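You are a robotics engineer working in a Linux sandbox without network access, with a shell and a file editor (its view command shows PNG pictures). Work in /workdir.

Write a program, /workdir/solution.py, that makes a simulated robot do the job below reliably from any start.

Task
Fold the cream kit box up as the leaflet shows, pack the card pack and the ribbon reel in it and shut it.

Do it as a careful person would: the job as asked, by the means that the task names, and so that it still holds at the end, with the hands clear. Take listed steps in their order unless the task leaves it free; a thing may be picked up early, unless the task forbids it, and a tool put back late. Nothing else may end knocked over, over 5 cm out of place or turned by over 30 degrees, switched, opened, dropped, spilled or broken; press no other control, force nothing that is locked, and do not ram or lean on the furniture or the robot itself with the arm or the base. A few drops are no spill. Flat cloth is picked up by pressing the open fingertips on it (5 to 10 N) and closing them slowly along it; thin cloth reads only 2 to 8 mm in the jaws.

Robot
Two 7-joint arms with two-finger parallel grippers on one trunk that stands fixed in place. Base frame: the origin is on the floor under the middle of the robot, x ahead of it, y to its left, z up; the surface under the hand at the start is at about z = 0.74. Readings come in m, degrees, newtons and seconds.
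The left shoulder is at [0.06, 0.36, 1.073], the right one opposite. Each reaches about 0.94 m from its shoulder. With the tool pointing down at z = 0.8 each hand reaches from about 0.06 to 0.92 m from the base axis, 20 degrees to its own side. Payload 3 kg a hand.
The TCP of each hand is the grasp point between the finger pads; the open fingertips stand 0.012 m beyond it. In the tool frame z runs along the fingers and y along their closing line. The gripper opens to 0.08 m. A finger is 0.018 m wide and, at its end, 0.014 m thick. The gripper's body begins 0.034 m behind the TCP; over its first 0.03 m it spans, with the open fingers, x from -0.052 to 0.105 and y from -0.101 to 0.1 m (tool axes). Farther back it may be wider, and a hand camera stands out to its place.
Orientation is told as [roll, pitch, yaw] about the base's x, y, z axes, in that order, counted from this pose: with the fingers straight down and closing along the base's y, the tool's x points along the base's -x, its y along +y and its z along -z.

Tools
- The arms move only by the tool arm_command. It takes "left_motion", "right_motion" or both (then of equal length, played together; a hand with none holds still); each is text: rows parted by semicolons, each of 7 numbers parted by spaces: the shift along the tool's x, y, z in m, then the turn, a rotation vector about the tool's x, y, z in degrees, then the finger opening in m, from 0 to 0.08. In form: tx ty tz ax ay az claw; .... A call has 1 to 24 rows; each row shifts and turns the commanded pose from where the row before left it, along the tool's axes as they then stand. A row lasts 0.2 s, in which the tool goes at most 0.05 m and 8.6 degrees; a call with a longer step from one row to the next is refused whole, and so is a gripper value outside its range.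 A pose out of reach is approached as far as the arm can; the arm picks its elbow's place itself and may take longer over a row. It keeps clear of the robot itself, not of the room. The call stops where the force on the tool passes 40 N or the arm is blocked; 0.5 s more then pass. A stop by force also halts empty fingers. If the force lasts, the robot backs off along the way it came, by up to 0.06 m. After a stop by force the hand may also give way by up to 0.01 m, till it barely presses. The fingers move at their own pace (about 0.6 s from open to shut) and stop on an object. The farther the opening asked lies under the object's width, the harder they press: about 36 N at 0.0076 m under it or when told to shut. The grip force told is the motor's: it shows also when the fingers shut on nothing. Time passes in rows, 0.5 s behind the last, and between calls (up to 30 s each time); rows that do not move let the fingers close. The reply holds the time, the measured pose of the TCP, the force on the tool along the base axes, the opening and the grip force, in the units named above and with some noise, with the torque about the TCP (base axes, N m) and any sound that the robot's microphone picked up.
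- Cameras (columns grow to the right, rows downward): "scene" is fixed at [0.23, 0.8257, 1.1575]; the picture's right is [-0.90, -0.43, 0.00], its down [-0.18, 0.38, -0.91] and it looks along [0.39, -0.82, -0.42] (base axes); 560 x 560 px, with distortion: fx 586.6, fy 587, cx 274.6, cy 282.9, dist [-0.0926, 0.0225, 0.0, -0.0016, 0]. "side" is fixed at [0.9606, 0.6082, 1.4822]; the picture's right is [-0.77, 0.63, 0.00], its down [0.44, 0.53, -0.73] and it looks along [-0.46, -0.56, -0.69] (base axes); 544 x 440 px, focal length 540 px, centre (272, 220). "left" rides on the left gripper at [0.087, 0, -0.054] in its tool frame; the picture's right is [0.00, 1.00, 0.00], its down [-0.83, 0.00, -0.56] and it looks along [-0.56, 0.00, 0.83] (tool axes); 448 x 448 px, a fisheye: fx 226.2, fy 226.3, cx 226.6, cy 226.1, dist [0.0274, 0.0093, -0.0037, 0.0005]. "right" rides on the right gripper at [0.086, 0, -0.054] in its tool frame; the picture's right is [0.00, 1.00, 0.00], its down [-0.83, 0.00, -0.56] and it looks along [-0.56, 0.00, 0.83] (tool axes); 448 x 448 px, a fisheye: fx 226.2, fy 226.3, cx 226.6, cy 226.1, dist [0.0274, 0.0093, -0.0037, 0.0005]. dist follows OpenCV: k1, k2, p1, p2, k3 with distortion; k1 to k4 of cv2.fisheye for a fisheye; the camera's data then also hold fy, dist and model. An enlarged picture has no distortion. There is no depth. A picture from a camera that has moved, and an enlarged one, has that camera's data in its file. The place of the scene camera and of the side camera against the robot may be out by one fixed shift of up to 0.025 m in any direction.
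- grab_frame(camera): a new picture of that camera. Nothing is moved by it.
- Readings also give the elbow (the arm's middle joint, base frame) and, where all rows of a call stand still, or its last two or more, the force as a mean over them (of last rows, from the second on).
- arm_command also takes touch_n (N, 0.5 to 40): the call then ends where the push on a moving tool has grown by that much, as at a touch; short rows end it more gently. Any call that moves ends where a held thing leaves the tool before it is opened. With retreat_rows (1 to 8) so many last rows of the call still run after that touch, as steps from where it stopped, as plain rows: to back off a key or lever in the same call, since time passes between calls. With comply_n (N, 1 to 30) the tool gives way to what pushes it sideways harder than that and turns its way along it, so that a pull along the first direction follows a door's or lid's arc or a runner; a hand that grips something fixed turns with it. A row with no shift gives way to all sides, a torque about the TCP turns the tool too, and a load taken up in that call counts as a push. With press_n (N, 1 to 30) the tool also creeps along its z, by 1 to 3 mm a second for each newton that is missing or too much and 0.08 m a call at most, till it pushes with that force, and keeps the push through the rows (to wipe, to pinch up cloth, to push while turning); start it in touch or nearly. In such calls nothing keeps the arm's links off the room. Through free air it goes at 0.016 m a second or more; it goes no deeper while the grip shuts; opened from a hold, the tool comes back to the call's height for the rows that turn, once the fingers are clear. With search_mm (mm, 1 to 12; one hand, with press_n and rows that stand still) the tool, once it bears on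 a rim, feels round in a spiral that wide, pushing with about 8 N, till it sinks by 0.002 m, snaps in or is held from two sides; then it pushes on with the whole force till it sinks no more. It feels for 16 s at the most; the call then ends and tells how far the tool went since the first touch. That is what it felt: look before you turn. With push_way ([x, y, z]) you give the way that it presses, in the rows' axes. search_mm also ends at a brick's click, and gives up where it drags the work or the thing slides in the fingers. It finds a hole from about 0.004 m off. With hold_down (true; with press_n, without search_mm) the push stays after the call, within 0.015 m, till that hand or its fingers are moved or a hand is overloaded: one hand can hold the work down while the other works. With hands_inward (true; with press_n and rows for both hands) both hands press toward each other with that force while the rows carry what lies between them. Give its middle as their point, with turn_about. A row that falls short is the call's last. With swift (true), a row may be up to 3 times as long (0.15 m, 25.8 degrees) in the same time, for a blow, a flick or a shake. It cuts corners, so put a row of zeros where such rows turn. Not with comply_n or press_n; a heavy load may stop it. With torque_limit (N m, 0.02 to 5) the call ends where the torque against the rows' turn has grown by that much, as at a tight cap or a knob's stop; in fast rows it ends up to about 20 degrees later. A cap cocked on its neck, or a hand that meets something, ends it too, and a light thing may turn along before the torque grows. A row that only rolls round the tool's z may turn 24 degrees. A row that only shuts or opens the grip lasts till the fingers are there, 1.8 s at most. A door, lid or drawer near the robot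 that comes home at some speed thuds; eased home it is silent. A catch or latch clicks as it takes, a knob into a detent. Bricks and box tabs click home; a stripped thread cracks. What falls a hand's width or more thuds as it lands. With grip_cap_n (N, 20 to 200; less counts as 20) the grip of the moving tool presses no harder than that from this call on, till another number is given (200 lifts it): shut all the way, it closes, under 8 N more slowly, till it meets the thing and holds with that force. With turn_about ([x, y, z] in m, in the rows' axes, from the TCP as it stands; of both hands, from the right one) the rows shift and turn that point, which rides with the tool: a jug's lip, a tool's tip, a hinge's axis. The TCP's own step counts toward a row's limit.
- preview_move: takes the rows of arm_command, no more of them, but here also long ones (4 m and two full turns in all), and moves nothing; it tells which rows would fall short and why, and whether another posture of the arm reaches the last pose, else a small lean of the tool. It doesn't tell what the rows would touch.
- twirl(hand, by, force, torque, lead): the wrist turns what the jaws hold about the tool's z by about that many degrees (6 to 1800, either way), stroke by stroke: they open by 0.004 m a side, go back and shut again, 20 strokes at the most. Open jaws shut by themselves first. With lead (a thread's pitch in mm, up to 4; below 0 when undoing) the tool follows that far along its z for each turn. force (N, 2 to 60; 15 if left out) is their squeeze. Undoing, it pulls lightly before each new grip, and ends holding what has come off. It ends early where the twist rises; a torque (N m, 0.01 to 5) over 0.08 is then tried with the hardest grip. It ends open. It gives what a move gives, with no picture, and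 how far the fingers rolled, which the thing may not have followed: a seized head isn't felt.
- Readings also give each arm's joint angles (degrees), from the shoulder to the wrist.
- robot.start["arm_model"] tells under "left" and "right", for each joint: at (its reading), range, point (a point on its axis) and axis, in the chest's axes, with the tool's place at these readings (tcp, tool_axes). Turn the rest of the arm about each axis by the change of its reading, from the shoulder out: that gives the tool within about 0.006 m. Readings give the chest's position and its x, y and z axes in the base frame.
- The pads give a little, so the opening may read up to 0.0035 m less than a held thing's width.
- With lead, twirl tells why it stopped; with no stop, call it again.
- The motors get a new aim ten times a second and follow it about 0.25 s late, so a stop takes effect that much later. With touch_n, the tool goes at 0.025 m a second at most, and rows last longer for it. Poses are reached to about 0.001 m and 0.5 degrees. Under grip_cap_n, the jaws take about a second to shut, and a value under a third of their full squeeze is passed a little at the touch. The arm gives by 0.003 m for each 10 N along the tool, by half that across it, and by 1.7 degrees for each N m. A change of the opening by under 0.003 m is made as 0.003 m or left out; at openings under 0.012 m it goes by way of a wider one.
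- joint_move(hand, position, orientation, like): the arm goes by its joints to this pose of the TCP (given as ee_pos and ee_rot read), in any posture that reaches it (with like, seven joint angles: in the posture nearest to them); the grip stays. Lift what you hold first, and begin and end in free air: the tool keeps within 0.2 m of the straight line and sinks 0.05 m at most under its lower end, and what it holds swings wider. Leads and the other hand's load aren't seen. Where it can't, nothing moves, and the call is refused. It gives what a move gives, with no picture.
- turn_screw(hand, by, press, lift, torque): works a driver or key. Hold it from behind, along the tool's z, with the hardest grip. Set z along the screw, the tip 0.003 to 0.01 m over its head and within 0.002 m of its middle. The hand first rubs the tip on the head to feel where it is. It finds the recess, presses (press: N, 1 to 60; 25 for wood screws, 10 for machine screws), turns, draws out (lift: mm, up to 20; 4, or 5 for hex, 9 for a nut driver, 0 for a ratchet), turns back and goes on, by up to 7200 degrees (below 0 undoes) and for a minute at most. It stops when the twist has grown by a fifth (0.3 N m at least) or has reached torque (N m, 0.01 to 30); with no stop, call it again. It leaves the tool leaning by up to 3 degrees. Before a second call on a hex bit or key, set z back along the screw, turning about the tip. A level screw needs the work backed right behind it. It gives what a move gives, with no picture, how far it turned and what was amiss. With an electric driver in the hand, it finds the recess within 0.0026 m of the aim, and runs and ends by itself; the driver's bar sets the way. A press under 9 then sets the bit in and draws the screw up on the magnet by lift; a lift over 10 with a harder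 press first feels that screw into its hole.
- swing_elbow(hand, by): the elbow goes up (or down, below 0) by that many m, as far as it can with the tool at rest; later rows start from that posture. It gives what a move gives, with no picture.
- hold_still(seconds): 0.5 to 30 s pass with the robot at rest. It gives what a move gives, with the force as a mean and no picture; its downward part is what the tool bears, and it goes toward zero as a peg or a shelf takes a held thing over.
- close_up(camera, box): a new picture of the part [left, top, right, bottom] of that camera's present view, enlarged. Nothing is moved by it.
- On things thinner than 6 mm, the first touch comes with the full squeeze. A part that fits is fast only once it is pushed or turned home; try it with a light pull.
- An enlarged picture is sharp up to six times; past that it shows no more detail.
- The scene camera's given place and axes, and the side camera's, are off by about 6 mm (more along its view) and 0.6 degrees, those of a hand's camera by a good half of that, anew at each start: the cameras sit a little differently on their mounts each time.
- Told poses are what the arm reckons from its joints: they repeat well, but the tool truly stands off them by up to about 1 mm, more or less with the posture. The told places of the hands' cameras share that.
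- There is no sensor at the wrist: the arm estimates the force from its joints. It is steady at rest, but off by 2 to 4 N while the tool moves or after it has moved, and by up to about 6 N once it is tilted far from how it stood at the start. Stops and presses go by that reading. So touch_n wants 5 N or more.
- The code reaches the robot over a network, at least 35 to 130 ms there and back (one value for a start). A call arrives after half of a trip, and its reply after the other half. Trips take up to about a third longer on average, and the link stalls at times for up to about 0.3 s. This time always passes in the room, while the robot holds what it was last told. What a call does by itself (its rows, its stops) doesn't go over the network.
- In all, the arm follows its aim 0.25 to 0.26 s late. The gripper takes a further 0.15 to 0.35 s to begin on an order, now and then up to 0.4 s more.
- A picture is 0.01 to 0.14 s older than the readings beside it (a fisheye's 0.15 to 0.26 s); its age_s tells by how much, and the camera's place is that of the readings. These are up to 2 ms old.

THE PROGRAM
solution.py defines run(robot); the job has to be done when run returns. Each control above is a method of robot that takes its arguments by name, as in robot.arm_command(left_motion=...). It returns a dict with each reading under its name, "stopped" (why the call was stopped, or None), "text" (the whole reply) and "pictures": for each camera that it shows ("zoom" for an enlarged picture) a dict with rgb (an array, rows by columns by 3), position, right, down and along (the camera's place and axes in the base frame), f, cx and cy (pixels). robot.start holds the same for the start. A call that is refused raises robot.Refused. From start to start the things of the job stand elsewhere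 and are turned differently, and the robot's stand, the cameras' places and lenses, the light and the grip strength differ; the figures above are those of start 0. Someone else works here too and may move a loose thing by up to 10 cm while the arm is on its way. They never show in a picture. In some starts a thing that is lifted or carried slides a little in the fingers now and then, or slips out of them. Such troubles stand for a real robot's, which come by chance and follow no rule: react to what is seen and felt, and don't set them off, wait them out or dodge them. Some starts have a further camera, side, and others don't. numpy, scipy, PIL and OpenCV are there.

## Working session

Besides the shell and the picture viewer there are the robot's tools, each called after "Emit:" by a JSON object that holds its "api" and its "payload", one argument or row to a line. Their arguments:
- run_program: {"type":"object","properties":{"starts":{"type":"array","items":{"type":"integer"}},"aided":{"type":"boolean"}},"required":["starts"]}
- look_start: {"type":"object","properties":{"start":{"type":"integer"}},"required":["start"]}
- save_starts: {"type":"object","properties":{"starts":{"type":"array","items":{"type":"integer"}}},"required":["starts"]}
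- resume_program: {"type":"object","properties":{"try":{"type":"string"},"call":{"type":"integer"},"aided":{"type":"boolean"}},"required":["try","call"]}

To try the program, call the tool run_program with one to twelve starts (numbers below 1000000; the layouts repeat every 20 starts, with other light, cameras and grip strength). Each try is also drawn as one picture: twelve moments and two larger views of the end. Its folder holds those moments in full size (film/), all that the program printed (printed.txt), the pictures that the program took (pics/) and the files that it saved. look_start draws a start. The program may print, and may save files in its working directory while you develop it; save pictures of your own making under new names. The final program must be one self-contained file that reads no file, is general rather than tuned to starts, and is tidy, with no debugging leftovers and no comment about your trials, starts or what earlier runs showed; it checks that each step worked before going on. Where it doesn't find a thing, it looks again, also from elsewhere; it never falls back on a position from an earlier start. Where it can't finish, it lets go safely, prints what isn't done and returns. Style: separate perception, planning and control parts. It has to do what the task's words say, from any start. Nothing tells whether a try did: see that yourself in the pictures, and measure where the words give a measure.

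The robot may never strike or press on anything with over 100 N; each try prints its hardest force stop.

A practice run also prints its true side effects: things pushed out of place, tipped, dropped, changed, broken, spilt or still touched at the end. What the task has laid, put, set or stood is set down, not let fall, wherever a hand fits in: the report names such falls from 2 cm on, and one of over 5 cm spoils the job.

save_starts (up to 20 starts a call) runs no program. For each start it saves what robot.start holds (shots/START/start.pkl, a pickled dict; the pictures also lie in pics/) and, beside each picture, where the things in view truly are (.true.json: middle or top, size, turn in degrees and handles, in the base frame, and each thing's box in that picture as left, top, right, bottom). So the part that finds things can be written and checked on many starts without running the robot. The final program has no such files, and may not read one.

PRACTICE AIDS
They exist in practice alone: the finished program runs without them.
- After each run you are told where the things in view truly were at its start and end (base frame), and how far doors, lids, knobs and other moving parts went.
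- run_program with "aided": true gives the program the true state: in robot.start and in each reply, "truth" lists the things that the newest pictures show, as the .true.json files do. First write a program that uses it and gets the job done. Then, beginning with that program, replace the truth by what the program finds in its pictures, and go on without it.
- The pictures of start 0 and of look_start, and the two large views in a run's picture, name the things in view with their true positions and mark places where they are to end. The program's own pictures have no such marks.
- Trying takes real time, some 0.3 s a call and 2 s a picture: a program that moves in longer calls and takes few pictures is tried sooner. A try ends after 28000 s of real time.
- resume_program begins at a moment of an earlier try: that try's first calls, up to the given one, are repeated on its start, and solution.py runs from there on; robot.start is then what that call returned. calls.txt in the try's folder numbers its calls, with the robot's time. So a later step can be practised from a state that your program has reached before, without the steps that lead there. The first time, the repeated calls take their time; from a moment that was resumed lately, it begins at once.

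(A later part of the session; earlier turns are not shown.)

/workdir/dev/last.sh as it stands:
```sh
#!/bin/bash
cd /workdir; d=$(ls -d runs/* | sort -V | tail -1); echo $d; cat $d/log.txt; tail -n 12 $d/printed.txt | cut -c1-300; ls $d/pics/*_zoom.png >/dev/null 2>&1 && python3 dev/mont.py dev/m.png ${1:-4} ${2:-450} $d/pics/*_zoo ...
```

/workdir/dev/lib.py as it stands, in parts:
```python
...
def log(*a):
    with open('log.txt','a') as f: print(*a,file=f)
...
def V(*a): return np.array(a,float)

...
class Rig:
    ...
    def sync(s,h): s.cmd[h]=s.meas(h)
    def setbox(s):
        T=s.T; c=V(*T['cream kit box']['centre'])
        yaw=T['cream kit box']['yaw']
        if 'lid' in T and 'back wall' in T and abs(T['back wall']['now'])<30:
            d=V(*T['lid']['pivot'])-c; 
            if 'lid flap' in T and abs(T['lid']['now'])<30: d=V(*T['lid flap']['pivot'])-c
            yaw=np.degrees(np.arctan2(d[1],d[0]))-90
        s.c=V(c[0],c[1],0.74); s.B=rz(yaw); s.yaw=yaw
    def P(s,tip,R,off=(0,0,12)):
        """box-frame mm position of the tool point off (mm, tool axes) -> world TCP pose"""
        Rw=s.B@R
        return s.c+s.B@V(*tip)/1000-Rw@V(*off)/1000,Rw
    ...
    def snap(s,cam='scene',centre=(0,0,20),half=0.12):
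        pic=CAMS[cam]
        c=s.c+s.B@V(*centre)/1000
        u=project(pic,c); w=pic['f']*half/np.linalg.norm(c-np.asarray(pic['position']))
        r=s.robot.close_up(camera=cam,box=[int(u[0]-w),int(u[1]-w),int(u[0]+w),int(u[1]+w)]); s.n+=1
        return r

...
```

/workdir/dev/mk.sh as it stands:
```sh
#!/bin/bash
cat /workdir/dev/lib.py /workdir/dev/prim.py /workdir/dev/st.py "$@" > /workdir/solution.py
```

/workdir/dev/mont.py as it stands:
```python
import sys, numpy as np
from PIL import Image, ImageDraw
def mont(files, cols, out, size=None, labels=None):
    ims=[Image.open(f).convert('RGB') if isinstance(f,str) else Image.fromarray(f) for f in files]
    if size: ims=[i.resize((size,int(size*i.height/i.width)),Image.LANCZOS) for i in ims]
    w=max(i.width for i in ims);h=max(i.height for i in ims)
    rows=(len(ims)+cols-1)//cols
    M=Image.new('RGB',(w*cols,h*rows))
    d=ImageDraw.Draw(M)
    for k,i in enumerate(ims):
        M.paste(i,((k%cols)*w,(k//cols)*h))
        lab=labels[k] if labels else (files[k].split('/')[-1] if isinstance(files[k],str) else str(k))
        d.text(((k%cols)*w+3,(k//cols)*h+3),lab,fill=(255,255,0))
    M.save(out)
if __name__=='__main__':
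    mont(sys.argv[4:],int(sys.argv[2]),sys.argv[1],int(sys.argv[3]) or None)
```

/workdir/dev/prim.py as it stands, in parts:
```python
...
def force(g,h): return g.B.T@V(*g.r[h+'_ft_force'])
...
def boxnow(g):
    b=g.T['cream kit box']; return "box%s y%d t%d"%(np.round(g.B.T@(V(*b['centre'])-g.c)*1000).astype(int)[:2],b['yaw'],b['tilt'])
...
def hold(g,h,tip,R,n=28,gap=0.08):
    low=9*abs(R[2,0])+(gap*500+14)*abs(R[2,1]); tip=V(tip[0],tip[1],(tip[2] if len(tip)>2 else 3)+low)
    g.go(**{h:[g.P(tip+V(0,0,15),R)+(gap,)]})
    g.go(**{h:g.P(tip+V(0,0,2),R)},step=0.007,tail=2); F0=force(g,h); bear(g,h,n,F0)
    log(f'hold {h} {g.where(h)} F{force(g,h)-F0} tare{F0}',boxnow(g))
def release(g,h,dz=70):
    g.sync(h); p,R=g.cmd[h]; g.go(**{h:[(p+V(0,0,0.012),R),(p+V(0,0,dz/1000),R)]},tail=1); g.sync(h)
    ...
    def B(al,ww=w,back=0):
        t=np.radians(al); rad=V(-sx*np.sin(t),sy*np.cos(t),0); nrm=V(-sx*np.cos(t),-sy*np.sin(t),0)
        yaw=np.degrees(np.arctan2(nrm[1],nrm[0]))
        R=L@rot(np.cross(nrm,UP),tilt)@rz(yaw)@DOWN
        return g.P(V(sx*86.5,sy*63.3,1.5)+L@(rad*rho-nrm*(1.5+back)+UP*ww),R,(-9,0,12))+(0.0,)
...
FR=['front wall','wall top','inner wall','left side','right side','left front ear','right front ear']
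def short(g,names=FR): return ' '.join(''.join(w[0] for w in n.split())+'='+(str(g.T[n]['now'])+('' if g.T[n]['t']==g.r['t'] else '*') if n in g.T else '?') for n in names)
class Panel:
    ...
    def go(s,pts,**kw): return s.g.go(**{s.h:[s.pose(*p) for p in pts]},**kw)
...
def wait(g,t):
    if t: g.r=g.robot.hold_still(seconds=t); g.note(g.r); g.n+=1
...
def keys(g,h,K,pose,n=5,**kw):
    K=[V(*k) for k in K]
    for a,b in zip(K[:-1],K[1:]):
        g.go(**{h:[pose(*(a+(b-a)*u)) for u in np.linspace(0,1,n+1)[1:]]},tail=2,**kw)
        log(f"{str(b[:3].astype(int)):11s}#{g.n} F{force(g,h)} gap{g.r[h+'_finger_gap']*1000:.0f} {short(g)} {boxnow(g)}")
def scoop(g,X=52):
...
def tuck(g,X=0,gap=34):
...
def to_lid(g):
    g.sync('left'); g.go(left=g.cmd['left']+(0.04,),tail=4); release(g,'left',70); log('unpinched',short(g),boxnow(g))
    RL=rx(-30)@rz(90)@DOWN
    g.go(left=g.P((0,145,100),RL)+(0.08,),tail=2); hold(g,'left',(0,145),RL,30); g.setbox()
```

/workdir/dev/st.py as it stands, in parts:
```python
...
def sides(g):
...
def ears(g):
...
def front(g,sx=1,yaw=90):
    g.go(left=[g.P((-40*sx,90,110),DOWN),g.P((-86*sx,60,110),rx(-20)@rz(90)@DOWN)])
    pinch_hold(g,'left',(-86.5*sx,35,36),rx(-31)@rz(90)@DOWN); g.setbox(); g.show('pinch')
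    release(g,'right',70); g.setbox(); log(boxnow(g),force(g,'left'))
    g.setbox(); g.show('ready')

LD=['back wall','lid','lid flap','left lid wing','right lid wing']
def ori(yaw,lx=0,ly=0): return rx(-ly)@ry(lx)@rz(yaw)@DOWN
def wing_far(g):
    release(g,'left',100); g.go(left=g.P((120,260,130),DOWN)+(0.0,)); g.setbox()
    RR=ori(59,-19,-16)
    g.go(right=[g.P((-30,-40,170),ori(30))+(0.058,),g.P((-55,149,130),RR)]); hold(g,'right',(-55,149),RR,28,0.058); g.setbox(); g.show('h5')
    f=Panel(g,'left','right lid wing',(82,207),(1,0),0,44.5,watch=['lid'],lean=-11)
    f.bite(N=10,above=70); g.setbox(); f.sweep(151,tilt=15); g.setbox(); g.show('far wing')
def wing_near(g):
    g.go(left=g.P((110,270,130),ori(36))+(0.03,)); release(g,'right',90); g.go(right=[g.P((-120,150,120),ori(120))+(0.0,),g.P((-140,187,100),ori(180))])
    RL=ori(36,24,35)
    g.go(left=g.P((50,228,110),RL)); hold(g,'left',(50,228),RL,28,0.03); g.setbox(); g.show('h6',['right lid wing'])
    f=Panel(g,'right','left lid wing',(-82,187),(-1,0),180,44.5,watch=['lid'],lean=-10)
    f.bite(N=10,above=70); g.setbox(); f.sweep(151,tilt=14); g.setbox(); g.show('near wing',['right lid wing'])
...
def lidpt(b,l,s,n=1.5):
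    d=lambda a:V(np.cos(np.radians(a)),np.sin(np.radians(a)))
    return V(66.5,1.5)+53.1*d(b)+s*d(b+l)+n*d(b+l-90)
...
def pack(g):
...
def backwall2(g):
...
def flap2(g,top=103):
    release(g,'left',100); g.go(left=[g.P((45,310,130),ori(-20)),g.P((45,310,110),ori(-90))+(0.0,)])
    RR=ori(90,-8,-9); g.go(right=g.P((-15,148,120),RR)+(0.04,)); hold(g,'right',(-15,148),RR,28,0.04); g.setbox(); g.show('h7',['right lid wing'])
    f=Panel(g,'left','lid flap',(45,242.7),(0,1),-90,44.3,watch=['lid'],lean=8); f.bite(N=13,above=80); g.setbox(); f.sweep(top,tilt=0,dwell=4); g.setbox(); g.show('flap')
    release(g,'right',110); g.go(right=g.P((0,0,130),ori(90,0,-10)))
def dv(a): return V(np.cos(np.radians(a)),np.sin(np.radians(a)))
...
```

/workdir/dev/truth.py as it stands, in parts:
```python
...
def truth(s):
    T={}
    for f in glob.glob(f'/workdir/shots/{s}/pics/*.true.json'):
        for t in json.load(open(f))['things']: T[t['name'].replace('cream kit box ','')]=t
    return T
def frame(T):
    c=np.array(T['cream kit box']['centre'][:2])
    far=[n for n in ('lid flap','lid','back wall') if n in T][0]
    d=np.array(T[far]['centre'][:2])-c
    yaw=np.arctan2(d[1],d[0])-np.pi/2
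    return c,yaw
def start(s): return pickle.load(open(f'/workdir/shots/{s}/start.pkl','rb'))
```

View /workdir/runs/048_start16/film.png

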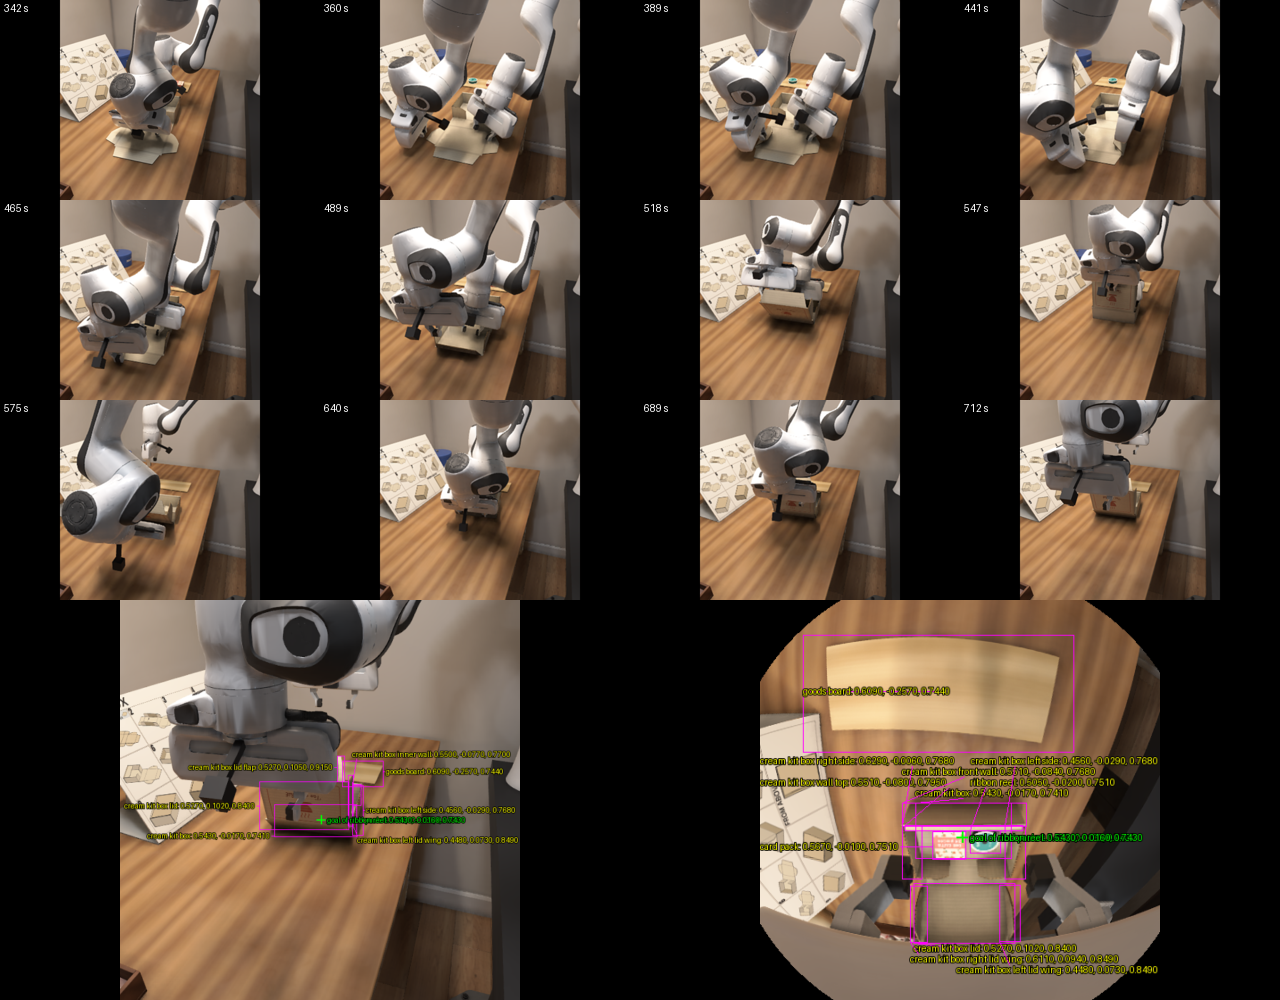

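```bash
cd /workdir; cat >> dev/st.py <<'E'
def flappt(b,l,f,c,n=1.5): return lidpt(b,l,123.1,0)+c*dv(b+l+f)+n*dv(b+l+f-90)
def cup(g,b,l,a,rho,X,gap=68):
    return g.P((X,*lidpt(b,l,123.1-a)),ori(0,0,180-b-l-rho),(0,gap/2,12))+(gap/1000,)
def cup_for(f,c,gap=68):
    W=c*dv(-f)+1.5*dv(90-f); rho=np.degrees(np.arcsin((1.5-W[1])/gap)); return gap*np.cos(np.radians(rho))-W[0],rho
E
cat > dev/e18.py <<'E'
def shut5(g,X=45):
    def show(tag): log(f"{tag:14s}#{g.n} FL{force(g,'left')} FR{force(g,'right')} {short(g,LD)} {boxnow(g)}",g.r.get('heard') or '')
    RR=ori(90,0,-20); tip=(-107,-68,55)
    g.go(right=g.P((-107,-68,110),RR)+(0.08,),left=g.P((X,250,170),ori(0,0,48))+(0.068,),tail=2); hold(g,'right',tip,RR,25); g.setbox(); g.show('h7')
    def run(K):
        K=[V(*k) for k in K]
        for a,b in zip(K[:-1],K[1:]):
            g.go(left=[cup(g,*(a+(b-a)*u),X) for u in np.linspace(0,1,6)[1:]],tail=2); show(str(b.astype(int)))
    g.go(left=cup(g,38,1,-25,90,X))
    run([(38,1,-25,90),(39,1,16,90),(54,1,18,80),(73,4,20,62),(90,17,20,38),(90,30,24,24),(90,35,*cup_for(58,27)),(90,41,*cup_for(82,30)),(90,48,*cup_for(107,33))]); g.show('folded')
    run([(90,48,*cup_for(107,33)),(90,56,*cup_for(108,33)),(90,63,*cup_for(108,33)),(90,70,*cup_for(107,33))]); g.show('entry')
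    g.snap('scene',(0,0,60),0.14)
    run([(90,70,*cup_for(107,33)),(90,74,*cup_for(105,26)),(90,78,*cup_for(102,18)),(90,79,55,10),(90,84,55,6)]); g.show('in')
    g.sync('right'); p,R=g.cmd['right']; g.go(right=[(p+V(0,0,0.010),R),(p+g.B@V(0,-0.05,0.014),R)],step=0.01,tail=1); g.sync('right')
    g.go(right=g.P((-50,-200,150),ori(90))); show('off')
    run([(90,84,55,6),(90,88,45,6),(90,92,45,6)]); wait(g,10); show('wait'); g.show('shut')
    release(g,'left',100); show('free'); wait(g,20); show('later')
    g.go(left=g.P((0,300,200),ori(0))); wait(g,20); show('later')
def run(robot):
    g=Rig(robot); g.setbox(); g.n=258
    shut5(g)
    g.snap('scene',(0,0,50),0.14); g.snap('side',(0,0,50),0.14)
E
dev/mk.sh dev/e18.py; python3 dev/dry.py 16 | tail -12
```

```text
h7           t=9 hands(999,) arms(283, 'bar', 'w6') lim(18, 'r', 4) err0 wall-0.48
folded       t=25 hands(36, 'bar', 'bar') arms(23, 'w6', 'w6') lim(42, 'l', 4) err0 wall-0.42
entry        t=30 hands(22, 'cam', 'block') arms(-14, 'fore2', 'fore2') lim(59, 'l', 4) err0 wall-0.42
in           t=38 hands(22, 'cam', 'block') arms(-14, 'fore2', 'w6') lim(60, 'l', 2) err0 wall-0.42
shut         t=55 hands(22, 'cam', 'block') arms(-8, 'fore2', 'w6') lim(27, 'r', 4) err0 wall-0.43
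```

```bash
cd /workdir; cat > /tmp/pre.py <<'E'
def run(robot):
    g=Rig(robot); g.setbox()
    for n,c,y in (('card pack',(0.539,-0.259,0.756),-85),('ribbon reel',(0.669,-0.255,0.756),-88)): g.T.setdefault(n,dict(centre=c,yaw=y,t=0))
    sides(g); ears(g); front(g); scoop(g); to_lid(g); tuck(g); wing_far(g); wing_near(g); flap2(g); backwall2(g); pack(g); shut5(g)
E
dev/mk.sh dev/e18.py /tmp/pre.py; Q=1 python3 dev/dry.py 16 | tail -7; grep ABORT runs/047_start16/log.txt | cut -c150-400
```

```text
packed       t=529 hands(143, 'f-1', 'block') arms(217, 'block', 'l7') lim(34, 'r', 4) err0 wall-0.49 [ -50.   23.   47.  140.   56.   40. -140.] [  1.  38.  40. 108. -33.  46. -36.]
packed       t=545 hands(106, 'f-1', 'bar') arms(209, 'w6', 'bar') lim(52, 'r', 4) err0 wall-0.49 [ -50.   23.   47.  140.   56.   40. -140.] [ 13.  27.  28. 120. -20.  38.  50.]
h7           t=553 hands(113, 'f-1', 'bar') arms(247, 'bar', 'l7') lim(27, 'r', 4) err0 wall-0.52 [-41.  14.  39. 134.  55.  50. -42.] [-22.  33.  46. 145. -34.   7. -42.]
folded       t=569 hands(36, 'bar', 'bar') arms(84, 'cam', 'l7') lim(41, 'l', 4) err0 wall-0.50 [ 20.  29.  12. 116.   9.  28.  27.] [-22.  33.  46. 145. -34.   7. -42.]
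entry        t=575 hands(22, 'cam', 'block') arms(24, 'w6', 'l7') lim(59, 'l', 4) err0 wall-0.50 [ 37.  37.  -1. 102.  -9.  47.  47.] [-22.  33.  46. 145. -34.   7. -42.]
in           t=582 hands(22, 'cam', 'block') arms(26, 'w6', 'l7') lim(62, 'l', 2) err0 wall-0.50 [ 32.  37.   3. 105.  -3.  38.  42.] [-22.  33.  46. 145. -34.   7. -42.]
shut         t=600 hands(22, 'cam', 'block') arms(42, 'w6', 'l7') lim(24, 'r', 4) err0 wall-0.54 [38. 42. -0. 98. -8. 46. 47.] [-54.  16.  74. 141. -26.  37. -54.]
 the measured one [5.3, 35.4, 25.4, 115.4, 34.4, 24.4, -9.7] [-26.2, 29.2, 46.4, 135.5, -23.9, 22.6, -57.7]
```

```bash
cd /workdir; dev/mk.sh dev/e18.py
```

```text
(no output)
```

Emit:
{"api": "resume_program", "payload": {
  "try": "047_start16",
  "call": 258,
  "aided": true
}}

```text
start 16: the program ran to its end; ended at 693 s after 33 calls; force stops 0; side effects: none; picture: runs/049_start16/film.png
truly, at the start (base frame, m): cream kit box middle [0.537, 0.017, 0.741], turned 4.0 degrees; card pack middle [0.539, -0.259, 0.756], turned -85.0 degrees; cream kit box inside top [0.536, 0.019, 0.743], turned 4.0 degrees; ribbon reel middle [0.669, -0.255, 0.756], turned -88.0 degrees; cream kit box right back ear middle [0.643, 0.117, 0.741], turned to 0.0 degrees (shut 90.0, open 0.0); cream kit box right lid wing middle [0.625, 0.208, 0.741], turned to 0.0 degrees (shut 90.0, open 0.0); cream kit box right side middle [0.649, 0.025, 0.741], turned to -0.0 degrees (shut 90.0, open 0.0); cream kit box back wall middle [0.53, 0.11, 0.741], turned to -0.0 degrees (shut 90.0, open 0.0); cream kit box lid middle [0.524, 0.198, 0.741], turned to -0.0 degrees (shut 90.0, open 0.0); leaflet middle [0.888, -0.013, 0.873], turned -93.0 degrees;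 cream kit box right front ear middle [0.656, -0.067, 0.741], turned to -0.0 degrees (shut 90.0, open 0.0); cream kit box lid flap middle [0.519, 0.281, 0.741], turned to 0.0 degrees (shut 90.0, open 0.0); goods board middle [0.609, -0.257, 0.744], turned -88.0 degrees; cream kit box left back ear middle [0.417, 0.102, 0.741], turned to 0.0 degrees (shut 90.0, open 0.0); cream kit box front wall middle [0.543, -0.076, 0.741], turned to -0.0 degrees (shut 90.0, open 0.0); cream kit box left lid wing middle [0.423, 0.194, 0.741], turned to 0.0 degrees (shut 90.0, open 0.0)
truly, at the end (base frame, m): cream kit box middle [0.539, 0.018, 0.741], turned 5.0 degrees; card pack middle [0.563, 0.024, 0.751], turned 5.0 degrees; cream kit box inside top [0.539, 0.02, 0.743], turned 5.0 degrees; ribbon reel middle [0.502, 0.017, 0.751], turned -85.0 degrees; cream kit box wall top middle [0.545, -0.045, 0.795], turned to 78.6 degrees (shut 90.0, open 0.0); cream kit box front wall middle [0.545, -0.049, 0.768], turned to 89.6 degrees (shut 90.0, open 0.0); cream kit box inner wall middle [0.544, -0.042, 0.77], turned to 100.5 degrees (shut 90.0, open 0.0); cream kit box lid flap middle [0.544, -0.037, 0.769], turned to 85.8 degrees (shut 90.0, open 0.0); goods board middle [0.609, -0.257, 0.744], turned -88.0 degrees; cream kit box lid middle [0.539, 0.025, 0.793], turned to 94.0 degrees (shut 90.0, open 0.0); cream kit box left side middle [0.453, 0.01, 0.768], turned to 89.6 degrees (shut 90.0, open 0.0); cream kit box left lid wing middle [0.456, 0.015, 0.773], turned to 88.0 degrees (shut 90.0, open 0.0); cream kit box right lid wing middle [0.621, 0.029, 0.773], turned to 89.2 degrees (shut 90.0, open 0.0); cream kit box right side middle [0.626, 0.025, 0.768], turned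 to 89.6 degrees (shut 90.0, open 0.0); cream kit box back wall middle [0.533, 0.085, 0.768], turned to 87.7 degrees (shut 90.0, open 0.0); cream kit box right back ear middle [0.591, 0.086, 0.768], turned to 89.7 degrees (shut 90.0, open 0.0)
truly, parts that move: cream kit box right back ear turns from 90 (shut) to 0 (open) degrees: 0 at the start, 0 to 90 on the way, 89.7 at the end; cream kit box right lid wing turns from 90 (shut) to 0 (open) degrees: 0 at the start, 0 to 89.4 on the way, 89.2 at the end; cream kit box right side turns from 90 (shut) to 0 (open) degrees: -0 at the start, -0 to 89.6 on the way, 89.6 at the end; cream kit box back wall turns from 90 (shut) to 0 (open) degrees: -0 at the start, -0 to 90.5 on the way, 87.7 at the end; cream kit box lid turns from 90 (shut) to 0 (open) degrees: -0 at the start, -0 to 94 on the way, 94 at the end; cream kit box right front ear turns from 90 (shut) to 0 (open) degrees: -0 at the start, -0 to -0 on the way, -0 at the end; cream kit box lid flap turns from 90 (shut) to 0 (open) degrees: 0 at the start, 0 to 98.1 on the way, 85.8 at the end; cream kit box left back ear turns from 90 (shut) to 0 (open) degrees: 0 at the start, 0 to 90 on the way, 89.6 at the end
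```

```bash
cd /workdir; dev/last.sh 3 500 | cut -c1-190
```

```text
runs/049_start16
   pre [-0.1  0.3  6.2]
hold right [-108.1  -68.7   52.9] F[-3.5 -2.1 24.3] tare[-0.7  1.1  0.4] box[0 0] y6 t0
h7         #263 t=599 R [-108.1  -68.7   52.9] e[0. 0. 0.] F[-4.2 -1.1 24.7] box[0 0 2] y6 t0
[39  1 16 90] #265 FL[-0.2  2.8 -0.3] FR[-3.6 -1.1 24.6] bw=43.2 l=0.4 lf=57.8 llw=87.9 rlw=89.4 box[0 0] y6 t0 
[54  1 18 80] #266 FL[-0.3  2.6 -1.4] FR[-3.  -0.6 24.1] bw=53.2 l=0.8 lf=57.8 llw=87.9 rlw=89.4 box[0 0] y6 t1 
[73  4 20 62] #267 FL[-0.8  3.1 -1. ] FR[-3.7 -1.7 24. ] bw=72.2 l=3.4 lf=57.8 llw=87.9 rlw=89.4 box[1 0] y6 t1 
[90 17 20 38] #268 FL[-0.2  3.6  0.3] FR[-3.8 -2.4 24.2] bw=72.2* l=13.2 lf=57.8 llw=87.9 rlw=89.4 box[1 0] y6 t2 
[90 30 24 24] #269 FL[0.2 3.3 0.8] FR[-3.2 -1.7 23.8] bw=72.2* l=27.1 lf=57.8 llw=87.9 rlw=89.4 box[1 0] y6 t1 
[90 35 48 20] #270 FL[-0.1  2.2  0.2] FR[-1.8 -0.3 24. ] bw=90.5 l=32.6 lf=61.5 llw=87.9 rlw=89.4 box[1 0] y6 t0 
[90 41 54 27] #271 FL[-1.2  1.1  0.3] FR[-2.8 -1.3 25.7] bw=90.4 l=39.7 lf=83.4 llw=87.9 rlw=89.4 box[1 0] y6 t0 
[90 48 67 29] #272 FL[-1.  -0.8  2.1] FR[-2.7 -1.4 25.6] bw=82.8 l=57.5 lf=94.0 llw=87.8 rlw=89.4 box[1 0] y6 t0 
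folded     #272 t=616 L [ 44.   -7.2 102. ] e[-1.  -0.1  1.6] F[-1.  -0.8  2.1] box[1 0 1] y6 t0
[90 56 68 29] #273 FL[-1.4 -1.8 -0.4] FR[-2.3 -1.2 25.4] bw=83.6 l=64.1 lf=97.1 llw=87.8 rlw=89.4 box[1 0] y6 t0 
[90 63 68 29] #274 FL[ 1.3 -1.8  0.7] FR[-2.2 -1.3 25.5] bw=84.8 l=69.0 lf=98.1 llw=87.8 rlw=89.4 box[1 1] y6 t0 
[90 70 67 29] #275 FL[-1.9 -1.4  1.4] FR[-2.  -1.2 25.2] bw=85.7 l=74.7 lf=98.0 llw=87.8 rlw=89.4 box[1 1] y6 t0 
entry      #275 t=621 L [ 43.9 -19.5  70.5] e[-1.1 -0.7  1. ] F[-1.9 -1.4  1.4] box[1 1 1] y6 t0
[90 74 67 23] #277 FL[-1.2 -1.3  2.9] FR[-1.7 -0.9 25.3] bw=86.0 l=76.5 lf=94.5 llw=87.8 rlw=89.4 box[1 1] y6 t0 
[90 78 67 16] #278 FL[-0.8 -0.3  1.9] FR[-1.7 -0.9 25.2] bw=86.5 l=80.5 lf=94.1 llw=87.8 rlw=89.4 box[1 1] y6 t0 
[90 79 55 10] #279 FL[-0.6  1.9  1.2] FR[-2.  -1.1 24.4] bw=86.7 l=81.7 lf=93.8 llw=87.8 rlw=89.4 box[1 1] y6 t0 
[90 84 55  6] #280 FL[0.2 0.9 0. ] FR[-2.  -0.9 24.6] bw=87.1 l=86.3 lf=91.9 llw=87.8 rlw=89.3 box[1 1] y6 t0 
in         #280 t=629 L [ 44.1 -34.7  64.1] e[-0.9  0.4  0.9] F[0.2 0.9 0. ] box[1 1 1] y6 t0
off           #282 FL[-0.7  1.5 -1.1] FR[-0.6 -1.7 -1.4] bw=87.2 l=87.0 lf=91.5 llw=87.8 rlw=89.3 box[2 1] y6 t0 
[90 88 45  6] #283 FL[-1.5  1.5  1.3] FR[-1.2 -0.8  0.1] bw=87.5 l=90.1 lf=89.3 llw=87.8 rlw=89.2 box[ 2 -4] y5 t0 
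[90 92 45  6] #284 FL[-1.2  0.4  1.8] FR[0.6 0.6 0.7] bw=87.7 l=93.6 lf=86.2 llw=88.0 rlw=89.2 box[ 2 -4] y5 t0 
wait          #285 FL[-1.3  0.8  0.7] FR[0.5 0.6 0.7] bw=87.7 l=94.0 lf=85.8 llw=88.0 rlw=89.2 box[ 2 -4] y5 t0 
shut       #285 t=647 L [ 44.5 -45.5  48.8] e[-0.5 -0.3  0.2] F[-1.3  0.8  0.7] box[ 2 -4  1] y5 t0
free          #286 FL[-0.9  0.7 -2.2] FR[0.6 0.  0.9] bw=87.7 l=94.0 lf=85.8 llw=88.0 rlw=89.2 box[ 2 -4] y5 t0 
later         #287 FL[-1.   0.9 -2.3] FR[0.6 0.  0.9] bw=87.7 l=94.0 lf=85.8 llw=88.0 rlw=89.2 box[ 2 -4] y5 t0 
later         #289 FL[-2.1  0.5 -0.8] FR[-0.6 -1.6 -1.4] bw=87.7* l=94.0 lf=85.8 llw=88.0 rlw=89.2 box[ 2 -4] y5 t0 
```

View /workdir/dev/m.png

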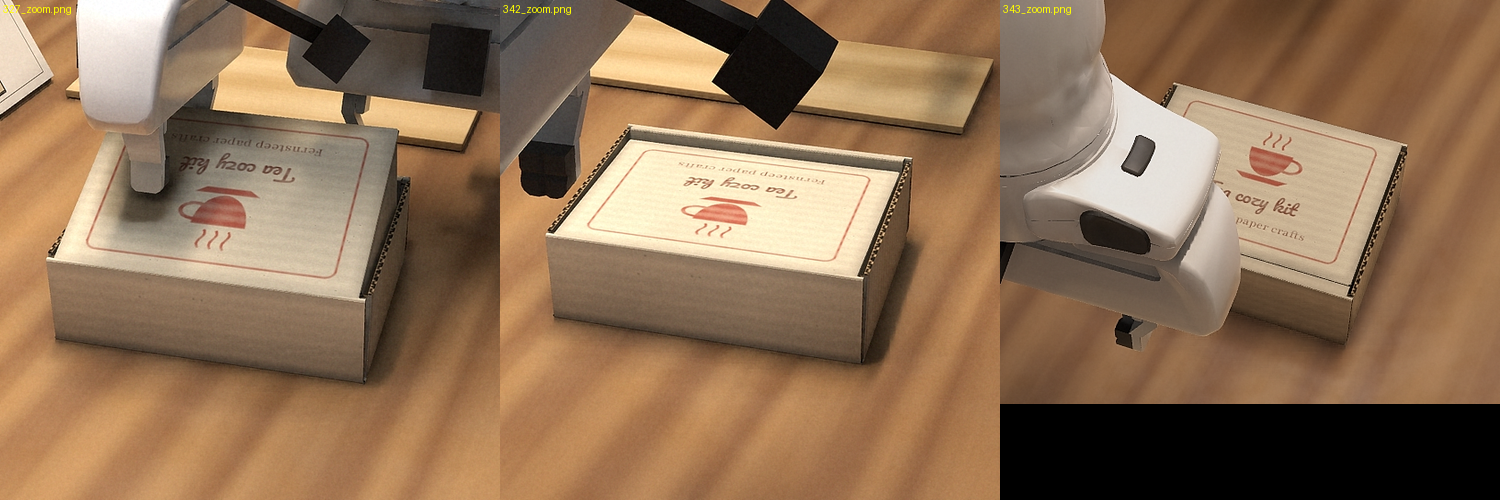

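```bash
cd /workdir; cat dev/truth.py dev/util.py dev/mont.py; python3 dev/mont.py dev/m.png 5 380 $(for i in $(seq 0 19); do echo shots/$i/pics/000_left.png; done)
```

```text
import json,glob,pickle,numpy as np
def truth(s):
    T={}
    for f in glob.glob(f'/workdir/shots/{s}/pics/*.true.json'):
        for t in json.load(open(f))['things']: T[t['name'].replace('cream kit box ','')]=t
    return T
def frame(T):
    c=np.array(T['cream kit box']['centre'][:2])
    far=[n for n in ('lid flap','lid','back wall') if n in T][0]
    d=np.array(T[far]['centre'][:2])-c
    yaw=np.arctan2(d[1],d[0])-np.pi/2
    return c,yaw
def start(s): return pickle.load(open(f'/workdir/shots/{s}/start.pkl','rb'))
from lib import *
def load(f):
    p=json.load(open(f.replace('.png','.json'))); p['rgb']=np.array(Image.open(f).convert('RGB')); return p
def rect(pic,c,yaw,xr,yr,z,res):
    X,Y=np.meshgrid(np.arange(xr[0],xr[1],res),np.arange(yr[0],yr[1],res),indexing='ij')
    P=np.stack([X,Y,np.full_like(X,z,dtype=float)],-1)/1000@rz(yaw).T+c
    u=project(pic,P).astype(np.float32)
    return cv2.remap(pic['rgb'],u[...,0],u[...,1],cv2.INTER_CUBIC)
import sys, numpy as np
from PIL import Image, ImageDraw
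def mont(files, cols, out, size=None, labels=None):
    ims=[Image.open(f).convert('RGB') if isinstance(f,str) else Image.fromarray(f) for f in files]
    if size: ims=[i.resize((size,int(size*i.height/i.width)),Image.LANCZOS) for i in ims]
    w=max(i.width for i in ims);h=max(i.height for i in ims)
    rows=(len(ims)+cols-1)//cols
    M=Image.new('RGB',(w*cols,h*rows))
    d=ImageDraw.Draw(M)
    for k,i in enumerate(ims):
        M.paste(i,((k%cols)*w,(k//cols)*h))
        lab=labels[k] if labels else (files[k].split('/')[-1] if isinstance(files[k],str) else str(k))
        d.text(((k%cols)*w+3,(k//cols)*h+3),lab,fill=(255,255,0))
    M.save(out)
if __name__=='__main__':
    mont(sys.argv[4:],int(sys.argv[2]),sys.argv[1],int(sys.argv[3]) or None)
```

View /workdir/dev/m.png

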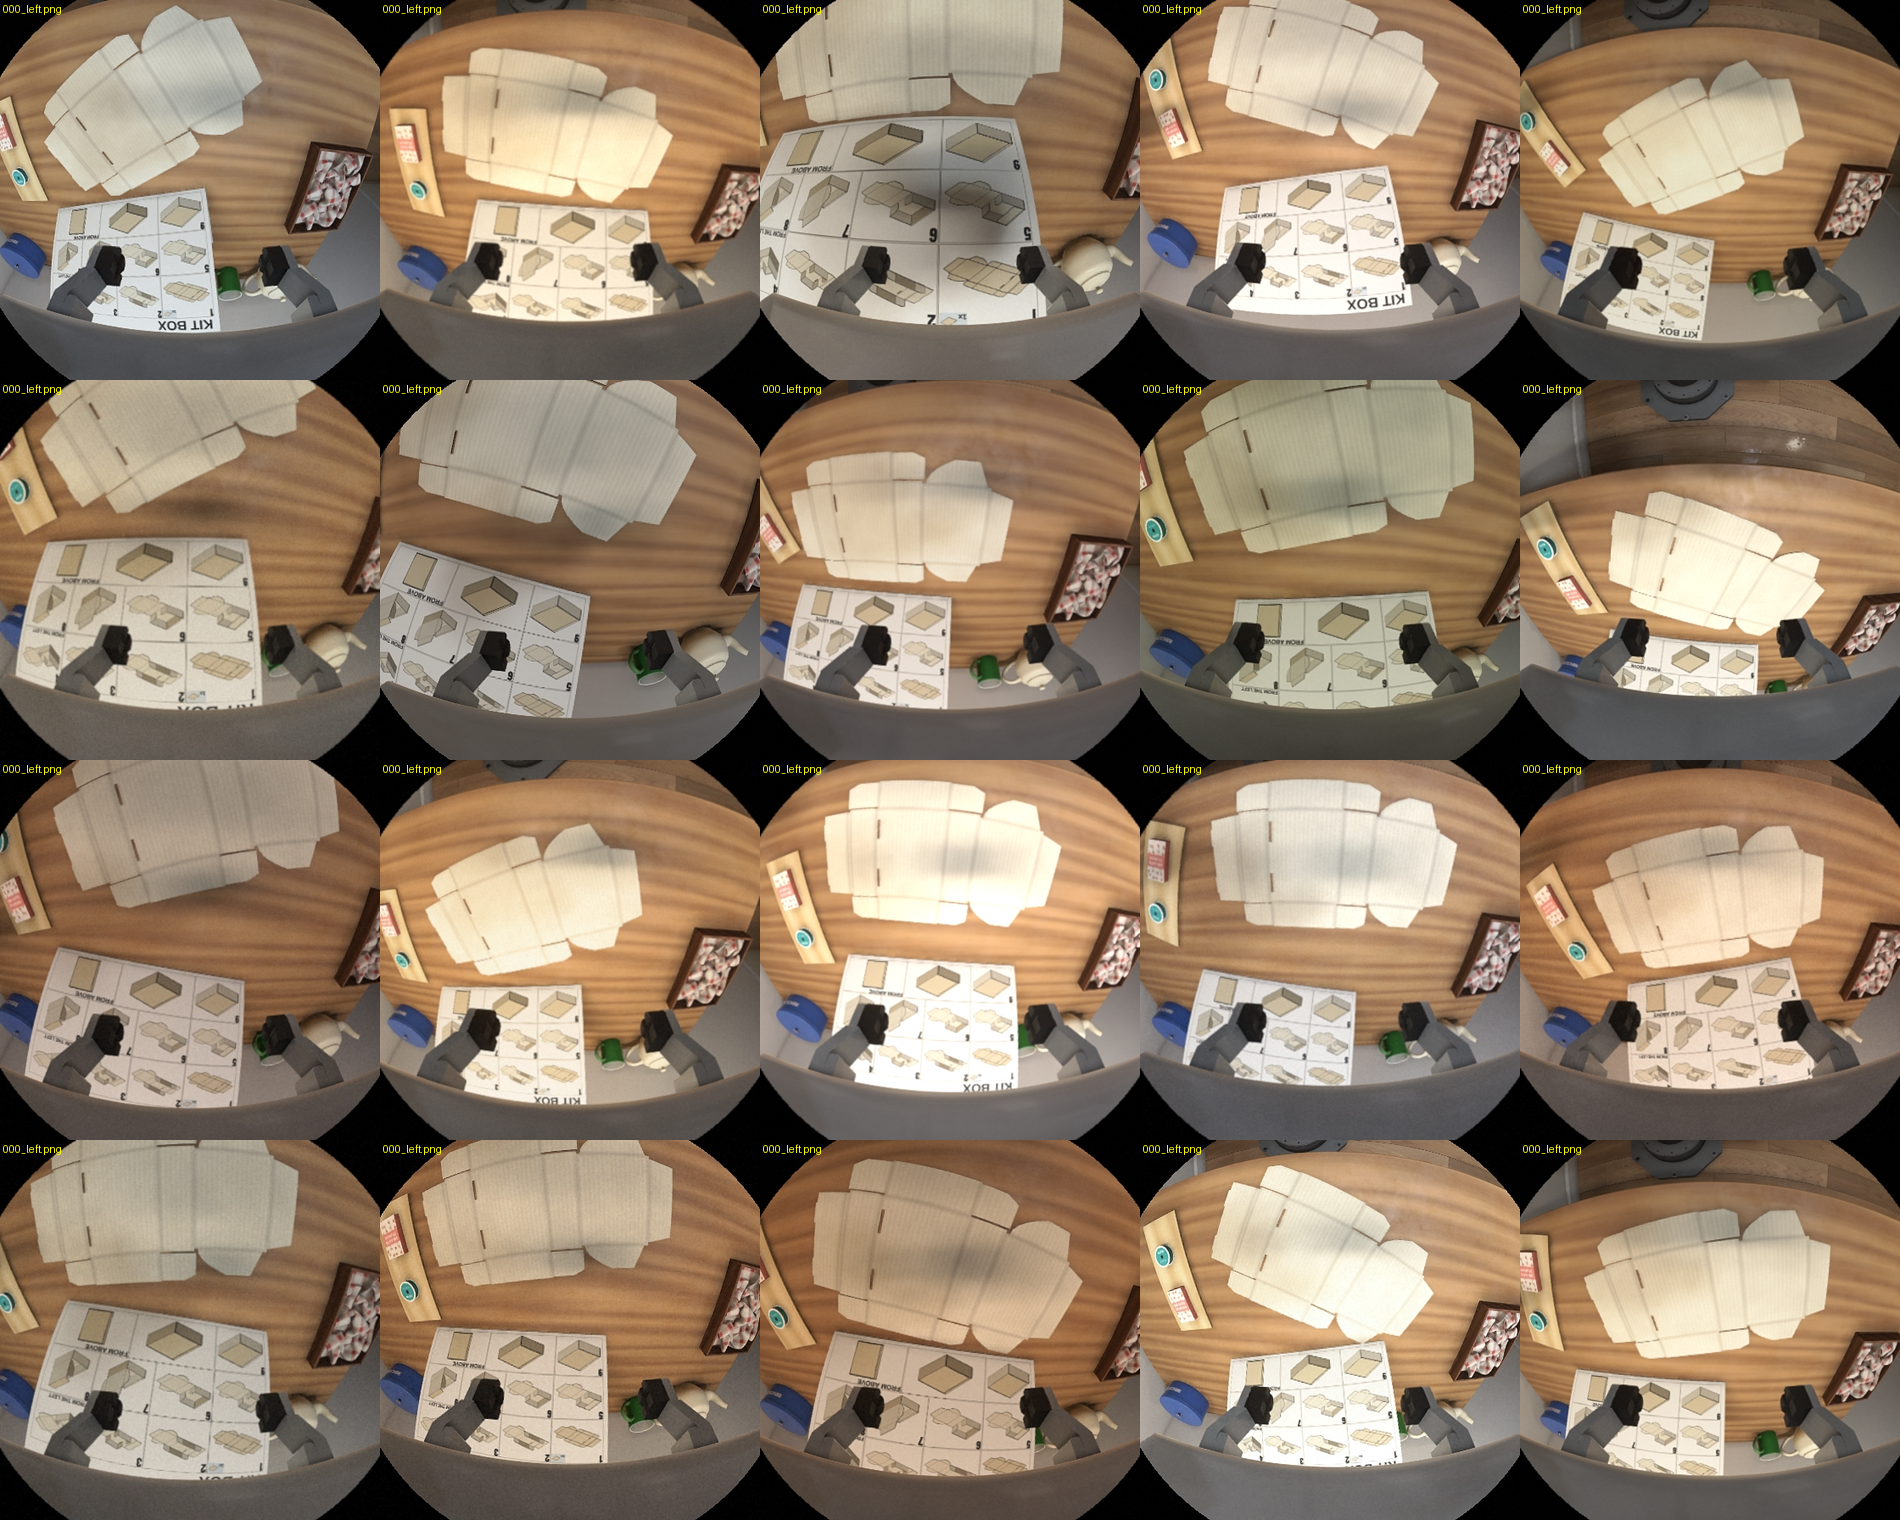

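```bash
cd /workdir/dev; cat > /tmp/lay.py <<'E'
import sys; sys.path.insert(0,'/workdir/dev')
from util import *
import truth as TR
for s in range(20):
    T=TR.truth(s); S=TR.start(s); c,y=TR.frame(T); b=T['cream kit box']
    L=T.get('leaflet'); G=T.get('goods board')
    o=f"{s:2d} box {c[0]:.3f} {c[1]:.3f} z{b['foot_top_z'][0]:.3f} y{np.degrees(y):4.0f} {b['size']} "
    if L:
        a=np.radians(L['yaw']); n=V(-np.sin(a),np.cos(a)); t=V(np.cos(a),np.sin(a)); e=V(*L['centre'][:2])-n*L['size'][1]/2
        o+=f"| leaf {np.round(e-t*.21,2).tolist()} {np.round(e+t*.21,2).tolist()} "
    if G: o+=f"| board {G['centre'][0]:.2f} {G['centre'][1]:.2f} y{G['yaw']:.0f} "
    o+=f"| L {np.round(S['left_ee_pos'],2).tolist()} R {np.round(S['right_ee_pos'],2).tolist()} {sorted(S['pictures'])} {S['chest position']}"
    print(o)
print(set(n for s in range(20) for n in TR.truth(s)))
print([k for k in TR.start(0)], TR.start(0)['pictures']['left'].keys())
E
python3 /tmp/lay.py
```

```text
 0 box 0.623 0.159 z0.740 y  29 [0.173, 0.133, 0.003] | leaf [0.77, 0.34] [0.84, -0.07] | board 0.66 -0.16 y-88 | L [0.62, 0.31, 1.05] R [0.62, -0.28, 1.05] ['left', 'right', 'scene', 'side'] [0.0001, 0.0, 1.073]
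 1 box 0.539 0.065 z0.740 y -14 [0.173, 0.133, 0.003] | leaf [0.74, 0.34] [0.7, -0.07] | board 0.61 -0.23 y-101 | L [0.53, 0.15, 1.03] R [0.47, -0.31, 1.05] ['left', 'right', 'scene', 'side'] [-0.0001, 0.0001, 1.0731]
 2 box 0.471 0.112 z0.740 y   1 [0.173, 0.133, 0.003] | leaf [0.62, 0.34] [0.62, -0.08] | board 0.48 -0.20 y88 | L [0.65, 0.24, 0.97] R [0.51, -0.18, 0.99] ['left', 'right', 'scene', 'side'] [-0.0001, 0.0001, 1.073]
 3 box 0.403 0.160 z0.740 y -19 [0.173, 0.133, 0.003] | leaf [0.64, 0.36] [0.69, -0.06] | board 0.44 -0.17 y97 | L [0.53, 0.23, 1.08] R [0.5, -0.2, 1.04] ['left', 'right', 'scene', 'side'] [0.0001, 0.0, 1.073]
 4 box 0.644 0.160 z0.740 y  24 [0.173, 0.133, 0.003] | board 0.56 -0.20 y117 | L [0.55, 0.25, 1.08] R [0.52, -0.21, 1.01] ['left', 'right', 'scene', 'side'] [0.0002, -0.0001, 1.0729]
 5 box 0.504 0.095 z0.740 y  27 [0.173, 0.133, 0.003] | leaf [0.72, 0.28] [0.72, -0.14] | board 0.54 -0.18 y-76 | L [0.67, 0.18, 1.01] R [0.51, -0.23, 1.04] ['left', 'right', 'scene', 'side'] [-0.0001, -0.0001, 1.073]
 6 box 0.450 0.129 z0.740 y -21 [0.173, 0.133, 0.003] | leaf [0.76, 0.27] [0.63, -0.13] | board 0.45 -0.18 y62 | L [0.6, 0.24, 0.97] R [0.47, -0.23, 0.98] ['left', 'right', 'scene', 'side'] [0.0001, -0.0, 1.0732]
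 7 box 0.583 0.136 z0.740 y  -4 [0.173, 0.133, 0.003] | board 0.51 -0.16 y109 | L [0.55, 0.32, 1.04] R [0.53, -0.22, 1.03] ['left', 'right', 'scene', 'side'] [0.0002, -0.0001, 1.0731]
 8 box 0.398 0.003 z0.740 y  11 [0.173, 0.133, 0.003] | leaf [0.64, 0.27] [0.67, -0.15] | L [0.48, 0.06, 0.98] R [0.42, -0.47, 1.04] ['left', 'right', 'scene', 'side'] [0.0002, 0.0, 1.073]
 9 box 0.632 0.091 z0.740 y -21 [0.173, 0.133, 0.003] | board 0.61 -0.23 y101 | L [0.5, 0.13, 0.99] R [0.54, -0.22, 0.98] ['left', 'right', 'scene', 'side'] [0.0, 0.0001, 1.073]
10 box 0.414 0.158 z0.740 y  13 [0.173, 0.133, 0.003] | leaf [0.74, 0.31] [0.65, -0.1] | board 0.46 -0.17 y96 | L [0.54, 0.2, 1.0] R [0.58, -0.24, 1.03] ['left', 'right', 'scene', 'side'] [0.0001, 0.0001, 1.073]
11 box 0.686 0.090 z0.740 y  14 [0.173, 0.133, 0.003] | board 0.73 -0.25 y-95 | L [0.62, 0.24, 1.05] R [0.55, -0.31, 1.07] ['left', 'right', 'scene', 'side'] [-0.0001, -0.0002, 1.0731]
12 box 0.569 0.107 z0.740 y  -6 [0.173, 0.133, 0.003] | board 0.68 -0.20 y-87 | L [0.62, 0.19, 1.06] R [0.51, -0.23, 1.05] ['left', 'right', 'scene', 'side'] [0.0001, -0.0, 1.0731]
13 box 0.459 0.169 z0.740 y  -3 [0.173, 0.133, 0.003] | board 0.48 -0.18 y-114 | L [0.51, 0.22, 1.04] R [0.48, -0.17, 1.07] ['left', 'right', 'scene', 'side'] [-0.0001, -0.0, 1.0731]
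14 box 0.531 0.016 z0.740 y   9 [0.173, 0.133, 0.003] | board 0.56 -0.28 y-74 | L [0.48, 0.07, 1.04] R [0.43, -0.3, 0.99] ['left', 'right', 'scene', 'side'] [0.0001, -0.0002, 1.0731]
15 box 0.422 0.168 z0.740 y   0 [0.173, 0.133, 0.003] | leaf [0.67, 0.44] [0.59, 0.03] | board 0.52 -0.17 y-79 | L [0.54, 0.28, 1.01] R [0.5, -0.16, 1.08] ['left', 'right', 'scene', 'side'] [0.0002, -0.0001, 1.073]
16 box 0.537 0.017 z0.740 y   4 [0.173, 0.133, 0.003] | leaf [0.8, 0.2] [0.78, -0.22] | board 0.61 -0.26 y-88 | L [0.64, 0.12, 1.04] R [0.44, -0.31, 1.07] ['left', 'right', 'scene', 'side'] [-0.0001, -0.0, 1.0729]
17 box 0.487 0.134 z0.740 y -17 [0.173, 0.133, 0.003] | leaf [0.69, 0.37] [0.62, -0.05] | board 0.51 -0.20 y-79 | L [0.51, 0.19, 0.98] R [0.47, -0.27, 0.99] ['left', 'right', 'scene', 'side'] [0.0001, -0.0001, 1.073]
18 box 0.567 0.097 z0.740 y -27 [0.173, 0.133, 0.003] | board 0.59 -0.22 y95 | L [0.59, 0.17, 1.05] R [0.5, -0.29, 1.05] ['left', 'right', 'scene', 'side'] [-0.0, 0.0001, 1.0731]
19 box 0.572 0.113 z0.740 y   9 [0.173, 0.133, 0.003] | board 0.55 -0.24 y-105 | L [0.52, 0.18, 1.01] R [0.58, -0.26, 1.02] ['left', 'right', 'scene', 'side'] [-0.0, -0.0, 1.073]
{'inner wall', 'right lid wing', 'leaflet', 'ribbon reel', 'left front ear', 'right front ear', 'lid', 'back wall', 'inside', 'cream kit box', 'right back ear', 'goods board', 'right side', 'wall top', 'lid flap', 'left lid wing', 'left side', 'front wall', 'left back ear', 'card pack'}
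['stopped', 'text', 't', 'left_ee_pos', 'left_ee_rot', 'left_ft_force', 'left_ft_torque', 'left_finger_gap', 'left_gripper_force', 'left_joint angles', 'left_elbow', 'right_ee_pos', 'right_ee_rot', 'right_ft_force', 'right_ft_torque', 'right_finger_gap', 'right_gripper_force', 'right_joint angles', 'right_elbow', 'chest position', 'chest axes', 'pictures', 'arm_model'] dict_keys(['position', 'right', 'down', 'along', 'f', 'cx', 'cy', 'fy', 'dist', 'model', 'age_s', 'rgb'])
```

```bash
cd /workdir; python3 dev/mont.py dev/m.png 5 380 $(for i in $(seq 0 19); do echo shots/$i/pics/000_right.png; done)
```

```text
(no output)
```

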